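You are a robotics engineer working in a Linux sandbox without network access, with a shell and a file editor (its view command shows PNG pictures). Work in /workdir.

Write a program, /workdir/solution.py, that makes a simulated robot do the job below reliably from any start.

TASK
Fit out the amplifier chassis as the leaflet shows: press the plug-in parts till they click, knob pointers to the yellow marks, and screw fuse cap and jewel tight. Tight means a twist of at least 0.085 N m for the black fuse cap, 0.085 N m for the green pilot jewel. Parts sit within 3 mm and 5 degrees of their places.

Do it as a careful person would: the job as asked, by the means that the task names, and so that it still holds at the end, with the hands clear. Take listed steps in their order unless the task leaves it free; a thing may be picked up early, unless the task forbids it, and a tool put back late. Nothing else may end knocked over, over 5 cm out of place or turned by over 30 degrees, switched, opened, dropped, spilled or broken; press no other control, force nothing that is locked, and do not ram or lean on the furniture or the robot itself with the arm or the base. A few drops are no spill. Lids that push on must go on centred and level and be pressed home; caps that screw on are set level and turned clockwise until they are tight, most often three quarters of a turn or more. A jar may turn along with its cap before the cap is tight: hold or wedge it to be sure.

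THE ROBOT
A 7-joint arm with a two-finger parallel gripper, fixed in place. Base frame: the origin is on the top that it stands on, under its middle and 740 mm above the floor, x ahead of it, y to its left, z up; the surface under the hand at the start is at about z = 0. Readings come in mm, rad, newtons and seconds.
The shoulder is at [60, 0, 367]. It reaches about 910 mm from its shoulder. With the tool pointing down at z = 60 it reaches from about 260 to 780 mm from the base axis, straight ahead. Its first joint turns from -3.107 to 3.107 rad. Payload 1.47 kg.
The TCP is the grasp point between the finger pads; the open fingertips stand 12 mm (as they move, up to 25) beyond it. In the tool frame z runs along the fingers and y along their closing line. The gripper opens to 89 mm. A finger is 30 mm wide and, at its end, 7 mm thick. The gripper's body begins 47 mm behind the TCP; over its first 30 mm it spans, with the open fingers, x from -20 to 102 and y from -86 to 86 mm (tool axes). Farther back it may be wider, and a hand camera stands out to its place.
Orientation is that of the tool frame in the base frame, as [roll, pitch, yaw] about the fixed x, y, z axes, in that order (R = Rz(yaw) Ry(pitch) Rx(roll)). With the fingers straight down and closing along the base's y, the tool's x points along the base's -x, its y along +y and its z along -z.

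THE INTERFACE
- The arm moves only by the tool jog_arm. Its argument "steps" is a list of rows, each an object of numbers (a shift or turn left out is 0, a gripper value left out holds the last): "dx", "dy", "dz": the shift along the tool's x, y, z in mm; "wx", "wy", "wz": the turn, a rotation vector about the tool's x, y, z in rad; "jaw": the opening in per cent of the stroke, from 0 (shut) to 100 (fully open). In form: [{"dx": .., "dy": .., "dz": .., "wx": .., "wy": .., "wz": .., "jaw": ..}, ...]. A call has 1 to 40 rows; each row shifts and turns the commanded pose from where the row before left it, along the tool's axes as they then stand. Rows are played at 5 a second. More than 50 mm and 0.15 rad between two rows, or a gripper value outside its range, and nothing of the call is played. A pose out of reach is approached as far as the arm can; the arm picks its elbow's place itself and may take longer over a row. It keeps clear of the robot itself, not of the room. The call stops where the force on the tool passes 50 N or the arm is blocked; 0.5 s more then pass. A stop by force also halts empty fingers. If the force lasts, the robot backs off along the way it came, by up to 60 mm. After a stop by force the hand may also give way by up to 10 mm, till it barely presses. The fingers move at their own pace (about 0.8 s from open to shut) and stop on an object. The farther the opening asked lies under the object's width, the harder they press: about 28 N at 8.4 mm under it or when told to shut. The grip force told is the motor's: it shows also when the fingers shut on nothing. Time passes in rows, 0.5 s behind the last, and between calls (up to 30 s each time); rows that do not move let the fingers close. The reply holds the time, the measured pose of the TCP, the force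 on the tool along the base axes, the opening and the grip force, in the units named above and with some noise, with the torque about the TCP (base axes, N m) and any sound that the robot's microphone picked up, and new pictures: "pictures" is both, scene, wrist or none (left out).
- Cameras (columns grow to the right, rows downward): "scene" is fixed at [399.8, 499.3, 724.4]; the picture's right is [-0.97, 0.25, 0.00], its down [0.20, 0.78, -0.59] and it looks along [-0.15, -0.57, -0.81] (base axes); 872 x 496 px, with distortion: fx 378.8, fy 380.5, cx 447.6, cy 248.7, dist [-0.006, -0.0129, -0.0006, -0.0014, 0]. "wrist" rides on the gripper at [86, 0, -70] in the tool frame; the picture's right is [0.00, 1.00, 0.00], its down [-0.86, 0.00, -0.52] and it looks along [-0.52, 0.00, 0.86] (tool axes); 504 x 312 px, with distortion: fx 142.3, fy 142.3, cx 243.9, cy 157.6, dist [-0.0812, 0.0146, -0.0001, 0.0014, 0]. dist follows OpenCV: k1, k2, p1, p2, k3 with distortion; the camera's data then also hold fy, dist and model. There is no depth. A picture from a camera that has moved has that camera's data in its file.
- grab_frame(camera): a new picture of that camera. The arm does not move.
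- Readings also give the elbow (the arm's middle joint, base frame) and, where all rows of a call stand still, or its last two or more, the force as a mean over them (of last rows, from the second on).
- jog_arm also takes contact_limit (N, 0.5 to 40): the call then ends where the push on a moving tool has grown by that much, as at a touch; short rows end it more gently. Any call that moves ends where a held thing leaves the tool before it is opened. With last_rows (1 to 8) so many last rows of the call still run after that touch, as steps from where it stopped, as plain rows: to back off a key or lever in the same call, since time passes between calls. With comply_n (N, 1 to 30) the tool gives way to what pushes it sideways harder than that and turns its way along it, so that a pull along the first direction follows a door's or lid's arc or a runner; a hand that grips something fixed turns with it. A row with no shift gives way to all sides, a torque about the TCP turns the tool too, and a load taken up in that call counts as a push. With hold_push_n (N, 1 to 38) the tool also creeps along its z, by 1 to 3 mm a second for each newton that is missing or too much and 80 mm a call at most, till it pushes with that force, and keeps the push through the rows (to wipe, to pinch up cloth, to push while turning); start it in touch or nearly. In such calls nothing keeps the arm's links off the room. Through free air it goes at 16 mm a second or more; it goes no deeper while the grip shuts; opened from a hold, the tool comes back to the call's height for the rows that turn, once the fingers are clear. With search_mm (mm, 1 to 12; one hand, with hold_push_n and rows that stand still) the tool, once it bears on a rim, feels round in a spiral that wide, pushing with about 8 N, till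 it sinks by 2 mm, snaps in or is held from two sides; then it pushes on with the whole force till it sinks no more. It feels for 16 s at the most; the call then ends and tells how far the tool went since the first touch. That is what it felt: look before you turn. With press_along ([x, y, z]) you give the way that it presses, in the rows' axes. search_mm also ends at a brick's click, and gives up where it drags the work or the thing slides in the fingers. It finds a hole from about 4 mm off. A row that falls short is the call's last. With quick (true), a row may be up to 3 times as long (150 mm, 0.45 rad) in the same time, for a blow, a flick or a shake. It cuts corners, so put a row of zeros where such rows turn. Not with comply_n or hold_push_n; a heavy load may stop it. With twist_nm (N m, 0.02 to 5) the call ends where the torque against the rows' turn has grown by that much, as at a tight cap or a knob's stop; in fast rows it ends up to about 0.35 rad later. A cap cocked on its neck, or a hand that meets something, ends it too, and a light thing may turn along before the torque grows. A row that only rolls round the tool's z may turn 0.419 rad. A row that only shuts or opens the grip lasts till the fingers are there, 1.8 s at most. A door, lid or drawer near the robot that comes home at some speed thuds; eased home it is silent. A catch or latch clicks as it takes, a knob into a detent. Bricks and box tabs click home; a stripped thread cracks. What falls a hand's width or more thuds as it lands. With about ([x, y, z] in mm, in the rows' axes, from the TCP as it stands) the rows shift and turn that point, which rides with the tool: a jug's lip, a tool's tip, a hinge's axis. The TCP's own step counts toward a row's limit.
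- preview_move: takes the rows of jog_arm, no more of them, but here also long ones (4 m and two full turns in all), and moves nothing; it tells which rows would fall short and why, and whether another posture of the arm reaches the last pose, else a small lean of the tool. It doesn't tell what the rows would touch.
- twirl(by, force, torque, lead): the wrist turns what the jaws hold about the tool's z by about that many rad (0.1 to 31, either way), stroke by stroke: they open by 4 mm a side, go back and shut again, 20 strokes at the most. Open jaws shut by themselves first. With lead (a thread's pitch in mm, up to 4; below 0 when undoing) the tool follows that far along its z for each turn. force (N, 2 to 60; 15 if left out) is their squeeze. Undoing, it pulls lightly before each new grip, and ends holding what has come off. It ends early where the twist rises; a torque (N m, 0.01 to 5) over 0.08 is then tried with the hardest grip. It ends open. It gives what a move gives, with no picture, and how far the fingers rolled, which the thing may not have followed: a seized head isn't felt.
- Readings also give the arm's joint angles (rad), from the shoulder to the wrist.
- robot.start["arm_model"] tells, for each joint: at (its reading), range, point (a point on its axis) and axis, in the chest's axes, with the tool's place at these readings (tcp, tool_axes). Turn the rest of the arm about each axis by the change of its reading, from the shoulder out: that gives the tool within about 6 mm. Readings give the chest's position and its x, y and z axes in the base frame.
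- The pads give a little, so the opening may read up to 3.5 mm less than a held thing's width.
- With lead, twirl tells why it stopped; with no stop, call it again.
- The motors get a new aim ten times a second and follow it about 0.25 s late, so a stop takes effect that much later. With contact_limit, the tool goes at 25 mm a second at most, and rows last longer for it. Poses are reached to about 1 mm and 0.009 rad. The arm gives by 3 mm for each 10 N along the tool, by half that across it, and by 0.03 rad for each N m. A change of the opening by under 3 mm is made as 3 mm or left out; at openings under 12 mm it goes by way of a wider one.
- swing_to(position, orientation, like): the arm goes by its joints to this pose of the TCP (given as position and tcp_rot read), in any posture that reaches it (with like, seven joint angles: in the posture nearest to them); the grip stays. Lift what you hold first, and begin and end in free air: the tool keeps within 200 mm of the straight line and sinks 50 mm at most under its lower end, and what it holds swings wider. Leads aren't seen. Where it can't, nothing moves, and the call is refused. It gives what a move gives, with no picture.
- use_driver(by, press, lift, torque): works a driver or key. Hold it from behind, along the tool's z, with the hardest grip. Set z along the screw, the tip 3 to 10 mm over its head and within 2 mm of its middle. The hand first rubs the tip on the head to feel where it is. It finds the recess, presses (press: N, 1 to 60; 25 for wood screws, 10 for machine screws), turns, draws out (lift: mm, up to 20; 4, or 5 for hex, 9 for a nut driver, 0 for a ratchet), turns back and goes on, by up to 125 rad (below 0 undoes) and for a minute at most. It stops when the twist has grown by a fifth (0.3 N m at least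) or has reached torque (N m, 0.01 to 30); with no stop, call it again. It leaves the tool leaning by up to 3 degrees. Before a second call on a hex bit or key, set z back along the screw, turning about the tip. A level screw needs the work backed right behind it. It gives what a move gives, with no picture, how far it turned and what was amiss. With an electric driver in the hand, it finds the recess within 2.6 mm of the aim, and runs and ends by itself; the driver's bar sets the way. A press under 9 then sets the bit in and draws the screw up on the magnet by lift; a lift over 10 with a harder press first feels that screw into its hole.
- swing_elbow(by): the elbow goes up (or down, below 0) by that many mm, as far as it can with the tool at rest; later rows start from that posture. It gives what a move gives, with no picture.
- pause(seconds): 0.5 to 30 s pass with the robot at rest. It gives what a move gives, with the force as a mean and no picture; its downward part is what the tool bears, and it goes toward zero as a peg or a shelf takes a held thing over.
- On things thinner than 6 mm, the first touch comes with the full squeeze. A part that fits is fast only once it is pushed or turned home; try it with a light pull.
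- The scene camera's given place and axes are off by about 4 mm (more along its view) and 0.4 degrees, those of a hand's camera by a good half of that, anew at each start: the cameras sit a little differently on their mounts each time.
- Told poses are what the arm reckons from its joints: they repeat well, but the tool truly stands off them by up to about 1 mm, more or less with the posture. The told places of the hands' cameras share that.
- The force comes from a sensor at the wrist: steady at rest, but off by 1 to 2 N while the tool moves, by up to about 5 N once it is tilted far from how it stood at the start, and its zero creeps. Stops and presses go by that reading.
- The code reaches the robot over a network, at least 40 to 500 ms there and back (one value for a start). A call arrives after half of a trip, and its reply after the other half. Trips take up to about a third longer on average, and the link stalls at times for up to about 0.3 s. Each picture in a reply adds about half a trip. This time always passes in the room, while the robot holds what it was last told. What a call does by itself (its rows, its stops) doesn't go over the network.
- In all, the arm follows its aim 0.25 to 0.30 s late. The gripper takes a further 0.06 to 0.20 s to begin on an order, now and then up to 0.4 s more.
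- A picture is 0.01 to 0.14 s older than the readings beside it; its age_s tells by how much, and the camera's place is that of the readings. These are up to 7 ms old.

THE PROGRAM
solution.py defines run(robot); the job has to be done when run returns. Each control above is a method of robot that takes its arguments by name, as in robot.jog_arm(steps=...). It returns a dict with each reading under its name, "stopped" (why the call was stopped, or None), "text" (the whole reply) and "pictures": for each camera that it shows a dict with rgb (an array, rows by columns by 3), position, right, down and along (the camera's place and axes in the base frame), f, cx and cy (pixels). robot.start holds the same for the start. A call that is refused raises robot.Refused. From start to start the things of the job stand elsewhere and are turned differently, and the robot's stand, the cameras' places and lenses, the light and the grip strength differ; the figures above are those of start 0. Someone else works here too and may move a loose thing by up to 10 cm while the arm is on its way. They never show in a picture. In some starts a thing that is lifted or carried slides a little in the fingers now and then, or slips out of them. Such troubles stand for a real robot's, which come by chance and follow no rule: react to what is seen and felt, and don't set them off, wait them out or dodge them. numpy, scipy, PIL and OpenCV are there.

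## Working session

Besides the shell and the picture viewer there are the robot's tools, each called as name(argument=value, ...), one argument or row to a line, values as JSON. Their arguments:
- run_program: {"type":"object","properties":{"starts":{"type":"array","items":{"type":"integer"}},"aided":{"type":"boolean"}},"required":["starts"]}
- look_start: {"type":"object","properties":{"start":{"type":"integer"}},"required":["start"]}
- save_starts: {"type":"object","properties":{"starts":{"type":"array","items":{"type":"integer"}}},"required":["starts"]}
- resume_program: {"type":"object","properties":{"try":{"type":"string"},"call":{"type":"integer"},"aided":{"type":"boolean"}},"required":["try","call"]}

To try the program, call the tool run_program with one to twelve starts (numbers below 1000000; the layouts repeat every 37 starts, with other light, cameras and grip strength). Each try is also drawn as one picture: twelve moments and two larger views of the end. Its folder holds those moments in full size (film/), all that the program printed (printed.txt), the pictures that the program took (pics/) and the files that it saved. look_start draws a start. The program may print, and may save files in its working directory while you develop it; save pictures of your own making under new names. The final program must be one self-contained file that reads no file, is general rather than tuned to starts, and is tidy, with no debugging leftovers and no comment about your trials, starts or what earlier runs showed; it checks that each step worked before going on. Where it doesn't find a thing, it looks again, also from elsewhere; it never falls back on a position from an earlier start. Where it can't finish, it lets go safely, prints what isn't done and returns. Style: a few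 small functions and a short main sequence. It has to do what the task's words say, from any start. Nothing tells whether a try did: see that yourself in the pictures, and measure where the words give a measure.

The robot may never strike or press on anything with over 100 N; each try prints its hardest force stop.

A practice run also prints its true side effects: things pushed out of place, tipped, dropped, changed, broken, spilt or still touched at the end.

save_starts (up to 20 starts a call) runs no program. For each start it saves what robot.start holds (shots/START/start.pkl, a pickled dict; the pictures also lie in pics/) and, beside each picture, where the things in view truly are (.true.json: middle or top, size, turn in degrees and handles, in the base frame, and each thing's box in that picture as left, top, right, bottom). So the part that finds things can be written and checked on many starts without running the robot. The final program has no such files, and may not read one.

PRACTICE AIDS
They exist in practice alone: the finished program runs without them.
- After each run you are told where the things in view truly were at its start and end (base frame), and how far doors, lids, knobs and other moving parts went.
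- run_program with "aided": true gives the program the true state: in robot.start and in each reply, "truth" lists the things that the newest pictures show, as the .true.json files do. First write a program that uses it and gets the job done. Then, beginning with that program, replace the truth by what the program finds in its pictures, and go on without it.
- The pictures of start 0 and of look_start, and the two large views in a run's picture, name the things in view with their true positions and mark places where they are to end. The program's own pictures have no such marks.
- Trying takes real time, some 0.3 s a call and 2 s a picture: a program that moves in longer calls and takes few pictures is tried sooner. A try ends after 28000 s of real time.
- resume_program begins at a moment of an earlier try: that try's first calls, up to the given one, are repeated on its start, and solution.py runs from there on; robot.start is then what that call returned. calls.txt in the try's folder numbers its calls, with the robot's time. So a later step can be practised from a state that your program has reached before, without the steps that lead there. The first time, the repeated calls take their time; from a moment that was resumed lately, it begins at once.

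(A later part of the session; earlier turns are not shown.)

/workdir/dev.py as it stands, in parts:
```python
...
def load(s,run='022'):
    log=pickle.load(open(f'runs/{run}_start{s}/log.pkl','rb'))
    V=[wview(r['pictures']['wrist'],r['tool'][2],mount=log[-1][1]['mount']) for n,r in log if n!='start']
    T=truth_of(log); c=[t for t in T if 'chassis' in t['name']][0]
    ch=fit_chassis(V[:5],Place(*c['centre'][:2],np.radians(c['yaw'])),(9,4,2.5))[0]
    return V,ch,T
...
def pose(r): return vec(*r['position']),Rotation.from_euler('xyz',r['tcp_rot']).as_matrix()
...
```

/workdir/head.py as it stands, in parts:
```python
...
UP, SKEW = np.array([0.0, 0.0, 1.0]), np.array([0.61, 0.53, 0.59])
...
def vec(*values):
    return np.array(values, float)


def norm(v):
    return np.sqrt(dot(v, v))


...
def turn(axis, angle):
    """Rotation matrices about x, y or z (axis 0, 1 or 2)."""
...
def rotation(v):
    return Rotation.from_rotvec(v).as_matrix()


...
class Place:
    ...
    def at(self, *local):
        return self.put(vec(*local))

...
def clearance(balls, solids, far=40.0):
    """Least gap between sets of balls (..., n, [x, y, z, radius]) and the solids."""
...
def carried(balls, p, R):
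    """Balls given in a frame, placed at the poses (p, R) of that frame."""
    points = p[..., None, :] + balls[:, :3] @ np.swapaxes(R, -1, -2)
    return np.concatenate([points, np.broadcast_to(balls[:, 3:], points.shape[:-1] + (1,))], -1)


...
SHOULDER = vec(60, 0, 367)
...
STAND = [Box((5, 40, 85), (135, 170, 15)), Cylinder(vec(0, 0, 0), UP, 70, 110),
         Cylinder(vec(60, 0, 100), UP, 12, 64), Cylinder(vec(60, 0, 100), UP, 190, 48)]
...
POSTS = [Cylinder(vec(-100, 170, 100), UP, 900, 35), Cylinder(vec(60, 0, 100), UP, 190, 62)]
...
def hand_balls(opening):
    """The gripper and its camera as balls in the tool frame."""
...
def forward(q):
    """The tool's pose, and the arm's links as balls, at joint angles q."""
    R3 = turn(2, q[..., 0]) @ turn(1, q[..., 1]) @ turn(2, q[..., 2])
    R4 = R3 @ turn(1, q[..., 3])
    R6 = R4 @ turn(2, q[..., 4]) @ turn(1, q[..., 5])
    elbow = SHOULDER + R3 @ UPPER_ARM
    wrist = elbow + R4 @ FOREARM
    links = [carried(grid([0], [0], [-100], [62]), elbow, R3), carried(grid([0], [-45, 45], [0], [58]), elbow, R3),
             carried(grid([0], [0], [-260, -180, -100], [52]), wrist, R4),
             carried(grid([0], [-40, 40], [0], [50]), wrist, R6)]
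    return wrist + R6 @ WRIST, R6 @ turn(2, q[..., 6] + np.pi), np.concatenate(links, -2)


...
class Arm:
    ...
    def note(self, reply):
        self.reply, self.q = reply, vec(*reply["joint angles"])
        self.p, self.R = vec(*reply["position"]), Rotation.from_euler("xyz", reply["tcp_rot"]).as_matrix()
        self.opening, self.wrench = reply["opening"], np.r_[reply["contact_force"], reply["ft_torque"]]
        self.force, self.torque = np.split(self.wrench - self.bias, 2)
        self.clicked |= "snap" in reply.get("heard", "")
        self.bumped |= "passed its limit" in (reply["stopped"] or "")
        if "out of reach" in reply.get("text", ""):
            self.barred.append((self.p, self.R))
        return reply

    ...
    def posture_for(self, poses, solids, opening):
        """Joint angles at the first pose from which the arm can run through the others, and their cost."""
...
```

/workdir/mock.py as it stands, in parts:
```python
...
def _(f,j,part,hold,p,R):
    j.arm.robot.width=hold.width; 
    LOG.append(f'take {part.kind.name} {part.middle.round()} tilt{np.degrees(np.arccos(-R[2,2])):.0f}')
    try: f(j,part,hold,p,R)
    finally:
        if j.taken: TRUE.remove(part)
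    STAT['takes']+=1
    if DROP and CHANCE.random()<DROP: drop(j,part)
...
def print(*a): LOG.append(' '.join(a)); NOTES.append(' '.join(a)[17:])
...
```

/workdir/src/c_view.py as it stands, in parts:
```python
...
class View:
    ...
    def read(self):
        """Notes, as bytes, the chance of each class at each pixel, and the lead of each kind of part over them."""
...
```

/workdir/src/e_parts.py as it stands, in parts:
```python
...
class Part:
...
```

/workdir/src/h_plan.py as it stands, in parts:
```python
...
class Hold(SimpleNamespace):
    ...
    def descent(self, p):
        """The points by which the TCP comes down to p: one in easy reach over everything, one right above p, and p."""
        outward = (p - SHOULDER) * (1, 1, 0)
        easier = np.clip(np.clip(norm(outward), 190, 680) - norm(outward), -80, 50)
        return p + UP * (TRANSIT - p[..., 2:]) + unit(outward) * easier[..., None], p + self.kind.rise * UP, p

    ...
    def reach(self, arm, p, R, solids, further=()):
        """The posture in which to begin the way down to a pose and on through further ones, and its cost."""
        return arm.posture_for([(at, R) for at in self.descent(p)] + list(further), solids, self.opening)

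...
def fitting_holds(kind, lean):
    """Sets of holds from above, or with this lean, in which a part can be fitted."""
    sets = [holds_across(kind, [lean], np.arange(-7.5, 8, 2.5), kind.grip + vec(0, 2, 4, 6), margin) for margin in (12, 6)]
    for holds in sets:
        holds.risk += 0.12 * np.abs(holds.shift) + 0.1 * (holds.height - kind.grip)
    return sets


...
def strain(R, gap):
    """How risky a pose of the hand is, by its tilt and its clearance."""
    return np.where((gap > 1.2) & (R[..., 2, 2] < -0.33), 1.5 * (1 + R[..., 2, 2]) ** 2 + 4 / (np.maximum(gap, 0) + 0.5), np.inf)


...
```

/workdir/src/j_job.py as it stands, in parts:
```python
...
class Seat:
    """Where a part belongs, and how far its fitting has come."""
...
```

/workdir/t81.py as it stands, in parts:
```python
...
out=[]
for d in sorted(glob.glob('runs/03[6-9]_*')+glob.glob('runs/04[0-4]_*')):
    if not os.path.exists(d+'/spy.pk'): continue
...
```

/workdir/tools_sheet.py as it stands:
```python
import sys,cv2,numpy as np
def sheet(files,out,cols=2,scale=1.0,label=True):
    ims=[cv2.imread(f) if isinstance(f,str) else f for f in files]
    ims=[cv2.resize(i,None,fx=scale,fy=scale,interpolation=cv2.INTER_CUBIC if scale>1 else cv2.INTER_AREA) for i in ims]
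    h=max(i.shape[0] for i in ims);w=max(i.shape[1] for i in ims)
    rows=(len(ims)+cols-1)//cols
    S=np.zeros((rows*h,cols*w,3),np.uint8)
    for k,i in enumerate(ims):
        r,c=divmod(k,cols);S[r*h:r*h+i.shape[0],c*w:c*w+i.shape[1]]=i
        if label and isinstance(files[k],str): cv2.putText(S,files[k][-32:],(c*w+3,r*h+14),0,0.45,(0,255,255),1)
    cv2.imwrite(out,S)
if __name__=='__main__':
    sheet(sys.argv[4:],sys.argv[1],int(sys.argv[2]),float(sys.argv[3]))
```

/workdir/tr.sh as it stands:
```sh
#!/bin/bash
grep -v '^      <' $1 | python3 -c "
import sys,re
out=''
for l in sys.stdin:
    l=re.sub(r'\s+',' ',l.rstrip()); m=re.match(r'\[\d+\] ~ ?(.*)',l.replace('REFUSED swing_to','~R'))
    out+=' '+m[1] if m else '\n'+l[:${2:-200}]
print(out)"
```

View /workdir/v/a.png

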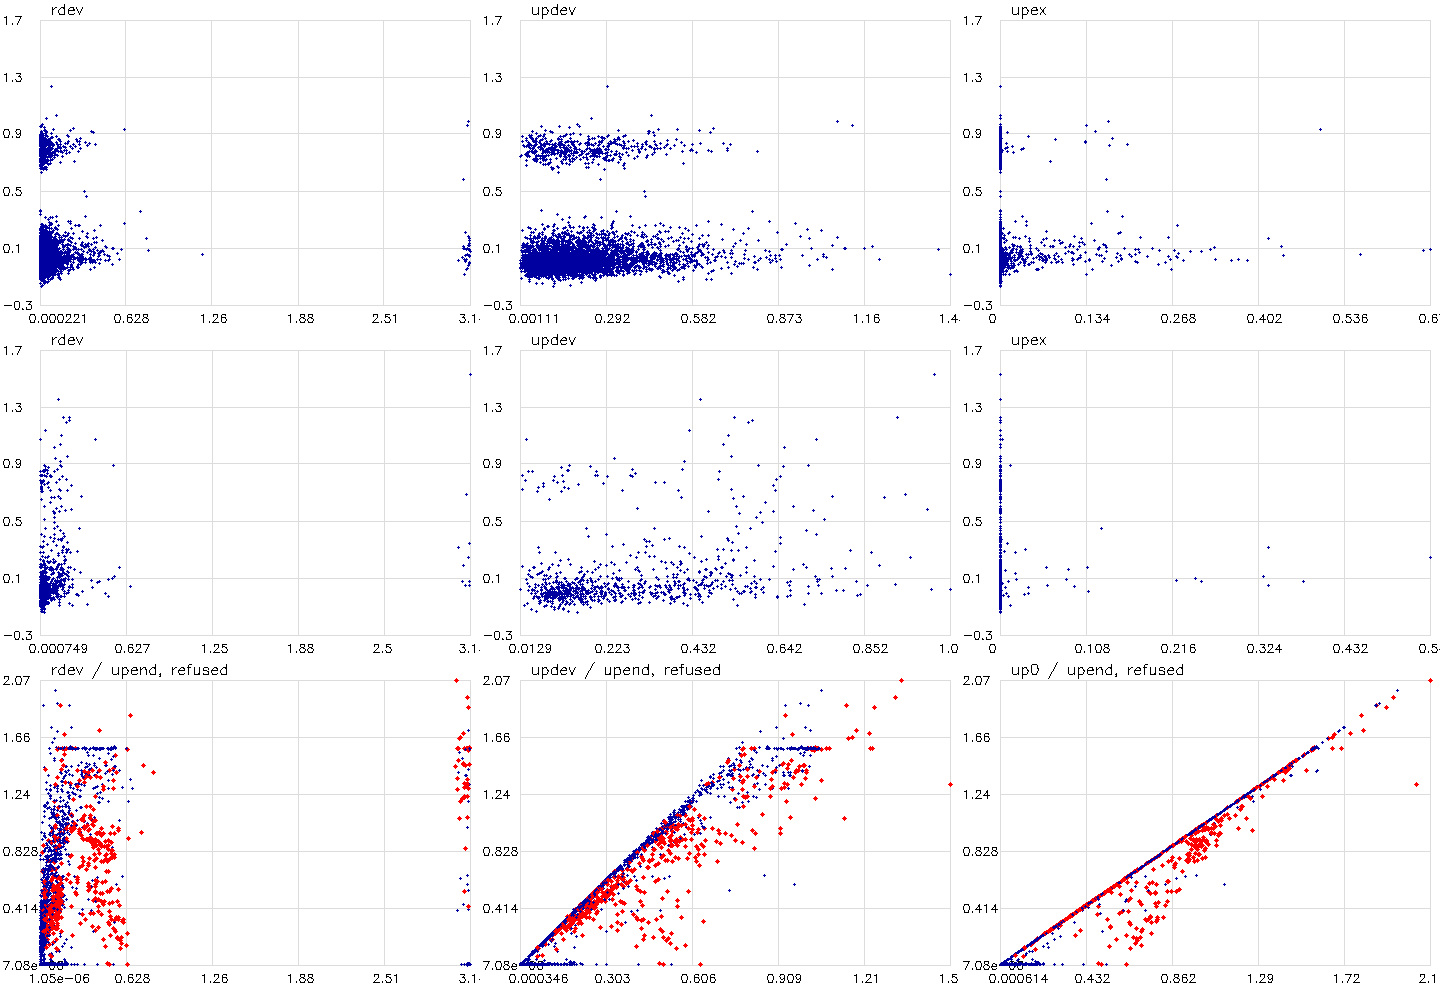

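```bash
cd /workdir; export OMP_NUM_THREADS=1; grep -h -A40 "fit \[knob (10" runs/042_start220/trace.txt | head -0; for r in 038_start183 042_start220; do ./tr.sh runs/$r/trace.txt 330 | awk '/fit \[knob \(10/{f=1} f' | cut -c1-520 | head -14; echo; done; ls -d runs/*_start{10,47,84,121,158,195}; for r in runs/0[34]*_start{47,84,158,195}; do [ -f $r/trace.txt ] && ./tr.sh $r/trace.txt 200 | awk '/fit \[fuse cap/{f=1} /fit \[pilot/{f=0} f' | grep -o "take.*screw.\{0,120\}\|!!.*" | cut -c1-330; done; cat > t90.py <<'E'
exec(open('dev.py').read())
START=pickle.load(open(sorted(glob.glob('shots/*/start.pkl'))[0],'rb'))
arm=Arm(SimpleNamespace(start=START))
seats=[Seat(k,s,*h) for k,ss,*h in LEAFLET for s in ss]
def setup(lay,n):
    B=pickle.load(open(f'data/{lay}_bench.pk','rb')); ch=B.chassis
    return B,B.solids+B.sockets+STAND+[x for s in seats[:n] for x in Part(s.kind,ch.at(*s.socket,s.home)+UP*s.kind.length/2).solids()],ch.at(*seats[n].socket,seats[n].home)
if __name__=='__main__':
  for lay,n in ((47,13),(72,19)):
    B,solids,foot=setup(lay,n); s=seats[n]; print(s.kind.name,foot)
    for lean in (0,-7,7,-14,14,-22,22,-30,30,-38,38,-46,46):
        out=''
        for holds in fitting_holds(s.kind,lean):
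            if not len(holds.p): continue
            p,R=holds.on(foot,turn(2,ROLLS[:,None])); gap=holds.gap(p,R,solids); risk=strain(R,gap)+holds.risk
            for row,i in enumerate(risk.argmin(1)):
                if risk[row,i]==np.inf: out+='.'; continue
                c=holds.reach(arm,p[row,i],R[row,i],solids)[1]
                c2=arm.posture_for([(x,R[row,i]) for x in holds.descent(p[row,i])[1:]],solids,holds.opening)[1]
                out+=str(int(c)) if c<np.inf else 'x' if c2==np.inf else 't'
            out+=' '
        print(f'{lean:4d}',out)
E
python3 t90.py
```

```text
[1922] fit [knob (10, -70)]
[1929] examine <knob [ 70.1 288.8 9.5] [0.0, -0.0, -1.0] s0.77 v0.0>
[1929] take <knob [ 70.1 288.8 9.5] [0.0, -0.0, -1.0] s0.77 v0.0> (lean -130 w28.0 o40 s10.0 h2 r2.0) [ 62.7 293.8 33.1] tilt50 retreat
[1932] !! take there is no free way for the arm
[1938] examine <knob [ 68.9 288.4 9.5] [0.0, 0.0, -1.0] s0.81 v0.0>
[1938] take <knob [ 68.9 288.4 9.5] [0.0, 0.0, -1.0] s0.81 v0.0> (lean -140 w28.0 o40 s10.0 h2 r2.2) [ 64. 291.7 36.2] tilt40
[1948] put <knob [ 92.2 563.5 12.8] [-0.86, 0.49, -0.16] s1.00 v0.0> (lean -140 w28.0 o40 s10.0 h2 r2.2) [109.9 553.3 31.9] tilt21 R R T1.0
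[1965] examine <knob [ 98.9 557.9 12.8] [-0.85, 0.51, -0.16] s0.62 v0.0>
[1965] take <knob [ 98.9 557.9 12.8] [-0.85, 0.51, -0.16] s0.62 v0.0> (lean 90 w22.5 o40 s-5.0 h21 r2.3) [ 86.5 565.4 30.7] tilt9
[1975] put <knob [271.8 575.6 9.5] up s1.00 v0.0> (lean 90 w22.5 o40 s-5.0 h21 r2.3) [260.5 569.1 33.7] tilt64 R T-0.4
[1990] examine <knob [268.3 575.4 9.5] up s0.76 v0.0>
[1990] take <knob [268.3 575.4 9.5] up s0.76 v0.0> (lean -0 w22.1 o40 s-5.0 h10 r0.8) [271. 579.5 34.5] tilt0
[1999] put <knob [ 17.7 478.3 9.5] up s1.00 v0.0> (lean -0 w22.1 o40 s-5.0 h10 r0.8) [ 20.2 482.7 34.5] tilt0 T-0.2
[2011] examine <knob [ 16.4 479.3 9.5] up s0.79 v0.0>

[1488] fit [knob (10, -70)]
[1495] examine <knob [ 72.7 287. 9.5] [0.0, 0.0, -1.0] s0.57 v0.0>
[1495] take <knob [ 72.7 287. 9.5] [0.0, 0.0, -1.0] s0.57 v0.0> (lean 165 w28.0 o40 s5.0 h10 r2.0) [ 65.2 295.6 33.4] tilt15
[1505] put <knob [ 19.1 476.5 12.8] [-0.86, -0.49, -0.16] s1.00 v0.0> (lean 165 w28.0 o40 s5.0 h10 r2.0) [ 38. 487.4 27.8] tilt66 T-2.4
[1518] examine <knob [ 20.7 477.8 12.8] [-0.86, -0.48, -0.16] s0.55 v0.0>
[1518] take <knob [ 20.7 477.8 12.8] [-0.86, -0.48, -0.16] s0.55 v0.0> (lean -40 w23.2 o40 s-2.5 h4 r1.9) [ 6.7 470. 29. ] tilt59
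[1529] put <knob [ 19.1 476.5 9.5] up s1.00 v0.0> (lean -40 w23.2 o40 s-2.5 h4 r1.9) [ 31.1 483.4 31.3] tilt23 T-2.7
[1542] examine <knob [ 18.6 474.9 9.5] up s0.71 v0.0>
[1542] take <knob [ 18.6 474.9 9.5] up s0.71 v0.0> (lean -14 w22.3 o40 s0.0 h8 r3.2) [ 13.2 472.3 32.2] tilt14 insert ptr-46.2 R R R sh0.0 T14.6 search 3 [ -0.8 -0.2 -11.2] align sh0.0 SHORT
[1575] !! come_to_turn the fingers met something at the knob align sh0.0 stroke0.20 tilt14 ptr131.4 F1
[1591] !! pointer the knob's pointer doesn't show align sh0.0 stroke0.20 tilt14 ptr122.2 F2 ptr119.1 F1
[1612] !! pointer the knob's pointer doesn't show
[1668] survey [237.594, 70.612, 4.781] [27.0, 316.0, 55.0] 0 align sh0.0 stroke0.20 tilt14 ptr98.4 F3
[1681] !! pointer the knob's pointer doesn't show align sh0.0 stroke0.20 tilt14 ptr88.2 F1

runs/011_start10
runs/022_start10
runs/023_start47
runs/026_start47
runs/030_start10
runs/031_start84
runs/036_start158
runs/037_start195
take <fuse cap [ 373.8 -339.1 14. ] up s0.64 v0.3> (lean -30 w20.6 o33 s0.0 h16 r2.4) [ 366.8 -349.4 37.6] tilt30 insert R R R R sh0.0 T9.1 search 3 [-3. -0.1 -5.8] screw sh0.0 stroke-0.70 tilt22 F3 STOP tighten 1 1 2 -1 1 -0 2 2 -0 -3 F3 STOP tighten 1 -1 2 -1 -1 -0 -2 -2 1 -0 F3 STOP tig
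take <fuse cap [ 371.4 -336.6 14. ] up s0.44 v0.0> (lean -30 w20.6 o33 s-2.5 h16 r2.7) [ 363. -349.1 37.6] tilt30 insert R R sh0.0 T10.1 search 3 [-1.5 -1.4 -6.1] screw sh0.0 stroke-0.70 tilt22 F5 F1 STOP tighten 3 4 2 3 4 4 3 6 4 3 3 2 4 2 3 1 5 5 0 4 4 3 5 1 3 3 4 3 -0 3 3 F0 STOP tigh
fuse cap [160.49  29.25  61.  ]
   0 ..........xx.x........x. ..........xx.x........x. 
  -7 ..........xxxxx......... .........xxxxxxx........ 
   7 ......................x. .....................xx. 
 -14 ..........xxxxx......... .........xxxxxxx........ 
  14 ......................x. .....................xx. 
 -22 .........xxxxx.3........ .........xxxxx.x........ 
  22 x..x.................xxx x..x.................xxx 
 -30 .........33333.3........ .........33333.3........ 
  30 xxxx.................xxx xxxx.................xxx 
 -38 .........32............. ........333............. 
  38 xxxx.................xxx xxxxx...............xxxx 
 -46 .........22............. ........322............. 
  46 22.3.................332 22.3................x332 
knob [166.48  57.28  54.1 ]
   0 ..........xxxxx.......xx .........xxxxxxx.....xxx 
  -7 .........xxxxxxx......xx .........xxxxxxx......xx 
   7 ..........xxx.x......xxx ..........xxx.x......xxx 
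 -14 .........xx...33........ .........xx...33......x. 
  14 x....................xxx x.........x..........xxx 
 -22 .........3.............. .........3.............. 
  22 xxx..................3xx xxx..................3xx 
 -30 ........................ ........................ 
  30 xxx...................xx xxx...................xx 
 -38 ........................ ........................ 
  38 ........................ ........................ 
 -46 ........................ ........................ 
  46 ........................ ........................ ls: cannot access 'runs/*_start121': No such file or directory
```

```bash
cd /workdir; export OMP_NUM_THREADS=1; cat > t91.py <<'E'
exec(open('t90.py').read().split("if __name__")[0])
import collections
def own(q,op):
    p,R,links=forward(q); hb=hand_balls(op); hand=carried(hb,p,R)
    bulge=SHOULDER+turn(2,q[0])@vec(0,30,-95)
    a=(norm(hand[:,:3]-SHOULDER)-103-hand[:,3]); b=(norm(hand[:,:3]-bulge)-124-hand[:,3])
    f=(norm(hand[-40:,None,:3]-links[None,:5,:3])-hand[-40:,None,3]-links[None,:5,3])
    return f"sh{a.min():.0f} bulge{b.min():.0f} fore{f.min():.0f} stand"+str([int(clearance(hand,[s],99)) for s in STAND+POSTS])+' links'+str([int(clearance(links,[s],99)) for s in STAND+POSTS])+f' lsh{(norm(links[-3:,:3]-SHOULDER)-links[-3:,3]).min():.0f} marg{np.minimum(q-arm.limits[0],arm.limits[1]-q).min():.2f}'
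for d in sorted(glob.glob('runs/03[6-9]_*')+glob.glob('runs/04[0-4]_*')):
    if not os.path.exists(d+'/trace.txt'): continue
    N=[int(l.split(']')[0][1:]) for l in open(d+'/trace.txt') if '~SHORT' in l]
    if not N: continue
    L={x[0]:x for x in spy(d[5:].replace('_start','_')) if x[1] not in('touch','belief')}
    for n in N[:6]:
        r=L[n][3]; p,R=pose(r); q=vec(*r['joint angles']); p0,R0=pose(L[n-1][3]) if 'position' in L[n-1][3] else (p,R)
        for s in L[n][2].get('steps',[]):
            if 'dx' in s: p0=p0+R0@vec(s['dx'],s['dy'],s['dz']); R0=R0@rotation(vec(s['wx'],s['wy'],s['wz']))
        print(d[5:],n,p.round(),'short',(p0-p).round(),f'tilt{np.degrees(np.arccos(-R[2,2])):.0f}',q.round(1),own(q,round(r['opening'])))
E
python3 t91.py
```

```text
036_start158 470 [  35. -290.  170.] short [ 0. -0. 60.] tilt26 [ 1.4  0.3 -2.7  3.   1.6 -0.   2.3] sh37 bulge49 fore102 stand[98, 99, 99, 99, 99, 94] links[99, 99, 99, 64, 99, 54] lsh84 marg0.13
036_start158 471 [  35. -290.  170.] short [ -3. -39. 170.] tilt26 [ 1.4  0.3 -2.7  3.   1.6 -0.   2.3] sh38 bulge50 fore102 stand[98, 99, 99, 99, 99, 95] links[99, 99, 99, 65, 99, 54] lsh85 marg0.13
036_start158 476 [  35. -290.  170.] short [ 0. -0. 60.] tilt26 [ 1.4  0.3 -2.7  3.   1.6 -0.   2.3] sh37 bulge49 fore102 stand[97, 99, 99, 99, 99, 94] links[99, 99, 99, 64, 99, 54] lsh84 marg0.13
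036_start158 477 [  35. -290.  170.] short [ -3. -38. 170.] tilt26 [ 1.4  0.3 -2.7  3.   1.6 -0.   2.3] sh37 bulge49 fore102 stand[97, 99, 99, 99, 99, 94] links[99, 99, 99, 64, 99, 54] lsh84 marg0.13
036_start158 482 [  35. -290.  170.] short [ 0.  0. 60.] tilt26 [ 1.4  0.3 -2.7  3.   1.6 -0.   2.3] sh37 bulge49 fore102 stand[97, 99, 99, 99, 99, 94] links[99, 99, 99, 64, 99, 54] lsh84 marg0.13
036_start158 483 [  35. -290.  170.] short [ -3. -38. 170.] tilt26 [ 1.4  0.3 -2.7  3.   1.6 -0.   2.3] sh37 bulge49 fore102 stand[97, 99, 99, 99, 99, 94] links[99, 99, 99, 64, 99, 54] lsh84 marg0.13
037_start186 881 [185.  -4.  92.] short [3. 4. 0.] tilt22 [ 1.5 -0.7 -1.9  2.8  2.4 -0.5 -1.6] sh37 bulge15 fore64 stand[12, 48, 25, 31, 99, 17] links[99, 99, 99, 99, 99, 99] lsh169 marg0.36
037_start186 886 [186.  -6.  92.] short [4. 5. 0.] tilt22 [ 1.5 -0.7 -1.8  2.8  2.4 -0.5 -1.5] sh37 bulge16 fore63 stand[12, 49, 25, 32, 99, 18] links[99, 99, 99, 99, 99, 99] lsh165 marg0.35
037_start186 891 [185.  -5.  91.] short [3. 5. 0.] tilt22 [ 1.5 -0.7 -1.8  2.8  2.3 -0.6 -1.4] sh37 bulge15 fore61 stand[12, 49, 24, 31, 99, 17] links[99, 99, 99, 99, 99, 99] lsh160 marg0.34
037_start186 896 [185.  -6.  91.] short [3. 5. 1.] tilt22 [ 1.5 -0.8 -1.8  2.8  2.3 -0.6 -1.4] sh37 bulge16 fore59 stand[12, 49, 24, 32, 99, 18] links[99, 99, 99, 99, 99, 99] lsh155 marg0.33
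037_start186 901 [186.  -6.  92.] short [3. 5. 0.] tilt22 [ 1.5 -0.8 -1.8  2.8  2.2 -0.6 -1.3] sh38 bulge16 fore57 stand[13, 49, 26, 32, 99, 18] links[99, 99, 99, 99, 99, 98] lsh152 marg0.33
037_start186 906 [185.  -6.  91.] short [3. 5. 0.] tilt22 [ 1.5 -0.8 -1.8  2.8  2.2 -0.6 -1.3] sh39 bulge17 fore55 stand[12, 49, 25, 32, 99, 18] links[99, 99, 99, 99, 99, 97] lsh151 marg0.33
038_start198 1091 [182.  40.  89.] short [1. 2. 0.] tilt14 [ 2.  -0.5 -1.8  2.9  2.4 -0.4 -1.5] sh20 bulge8 fore73 stand[15, 50, 27, 34, 99, 20] links[99, 99, 99, 99, 99, 97] lsh153 marg0.31
038_start198 1096 [182.  40.  89.] short [1. 2. 0.] tilt14 [ 2.  -0.5 -1.8  2.9  2.4 -0.4 -1.4] sh21 bulge10 fore72 stand[16, 51, 28, 35, 99, 21] links[99, 99, 99, 99, 99, 96] lsh151 marg0.30
038_start198 1101 [183.  40.  88.] short [ 1.  2. -0.] tilt14 [ 2.  -0.5 -1.8  2.9  2.4 -0.4 -1.4] sh22 bulge10 fore71 stand[16, 51, 28, 36, 99, 22] links[99, 99, 99, 99, 99, 93] lsh148 marg0.30
038_start198 1106 [183.  40.  89.] short [ 1.  2. -0.] tilt14 [ 2.  -0.5 -1.8  2.9  2.3 -0.4 -1.4] sh20 bulge10 fore70 stand[16, 50, 28, 36, 99, 22] links[99, 99, 99, 99, 99, 89] lsh144 marg0.29
038_start198 1111 [183.  40.  89.] short [ 1.  2. -0.] tilt14 [ 2.  -0.5 -1.8  2.9  2.4 -0.4 -1.5] sh20 bulge9 fore72 stand[16, 50, 27, 35, 99, 21] links[99, 99, 99, 99, 99, 95] lsh150 marg0.30
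038_start198 1116 [182.  40.  89.] short [1. 2. 0.] tilt14 [ 2.  -0.5 -1.8  2.9  2.4 -0.4 -1.4] sh20 bulge9 fore72 stand[15, 50, 27, 34, 99, 20] links[99, 99, 99, 99, 99, 91] lsh146 marg0.29
038_start203 937 [186.  -8.  91.] short [3. 3. 0.] tilt22 [ 0.5  0.8 -1.2  2.9 -1.9 -1.   2.3] sh38 bulge6 fore31 stand[11, 49, 24, 31, 99, 17] links[99, 99, 99, 69, 99, 55] lsh125 marg0.26
038_start203 942 [186.  -8.  92.] short [3. 3. 0.] tilt22 [ 0.5  0.8 -1.2  2.9 -1.9 -1.   2.3] sh38 bulge6 fore31 stand[12, 49, 25, 31, 99, 17] links[99, 99, 99, 70, 99, 56] lsh125 marg0.26
038_start203 947 [186.  -8.  91.] short [3. 3. 0.] tilt22 [ 0.4  0.8 -1.2  2.9 -1.9 -1.   2.3] sh38 bulge5 fore32 stand[10, 48, 24, 31, 99, 17] links[99, 99, 99, 69, 99, 56] lsh126 marg0.26
038_start203 952 [185.  -7.  91.] short [3. 2. 1.] tilt22 [-0.3  0.3 -0.5  2.8 -2.4 -0.5  2.9] sh37 bulge-14 fore65 stand[11, 48, 23, 30, 99, 16] links[99, 99, 99, 99, 99, 95] lsh170 marg0.17
038_start203 957 [186.  -8.  91.] short [3. 3. 0.] tilt23 [ 0.1  0.5 -0.9  2.8 -2.2 -0.6  2.6] sh39 bulge-3 fore55 stand[11, 48, 24, 31, 99, 17] links[99, 99, 99, 93, 99, 79] lsh152 marg0.33
038_start203 962 [186.  -9.  91.] short [3. 4. 1.] tilt23 [ 0.1  0.5 -0.9  2.8 -2.2 -0.7  2.6] sh39 bulge-2 fore54 stand[11, 49, 24, 31, 99, 17] links[99, 99, 99, 89, 99, 75] lsh148 marg0.32
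042_start220 1300 [159. 167.  87.] short [-0. -1. 11.] tilt1 [ 2.9 -1.3 -1.7  2.9  1.5 -1.2 -0.5] sh51 bulge53 fore15 stand[3, 97, 79, 92, 99, 78] links[99, 99, 99, 80, 89, 67] lsh124 marg0.12
042_start220 1575 [177.  47. 121.] short [ -1.   0. -36.] tilt22 [ 1.8 -0.7 -1.6  2.8  2.4 -0.6  1.6] sh29 bulge2 fore54 stand[5, 53, 26, 29, 99, 15] links[99, 99, 99, 99, 99, 99] lsh165 marg0.35
042_start220 1720 [178.  48. 120.] short [ -1.  -0. -32.] tilt22 [ 1.8 -0.8 -1.6  2.8  2.4 -0.7 -1.5] sh31 bulge9 fore53 stand[5, 52, 26, 30, 99, 16] links[99, 99, 99, 99, 99, 99] lsh163 marg0.35
```

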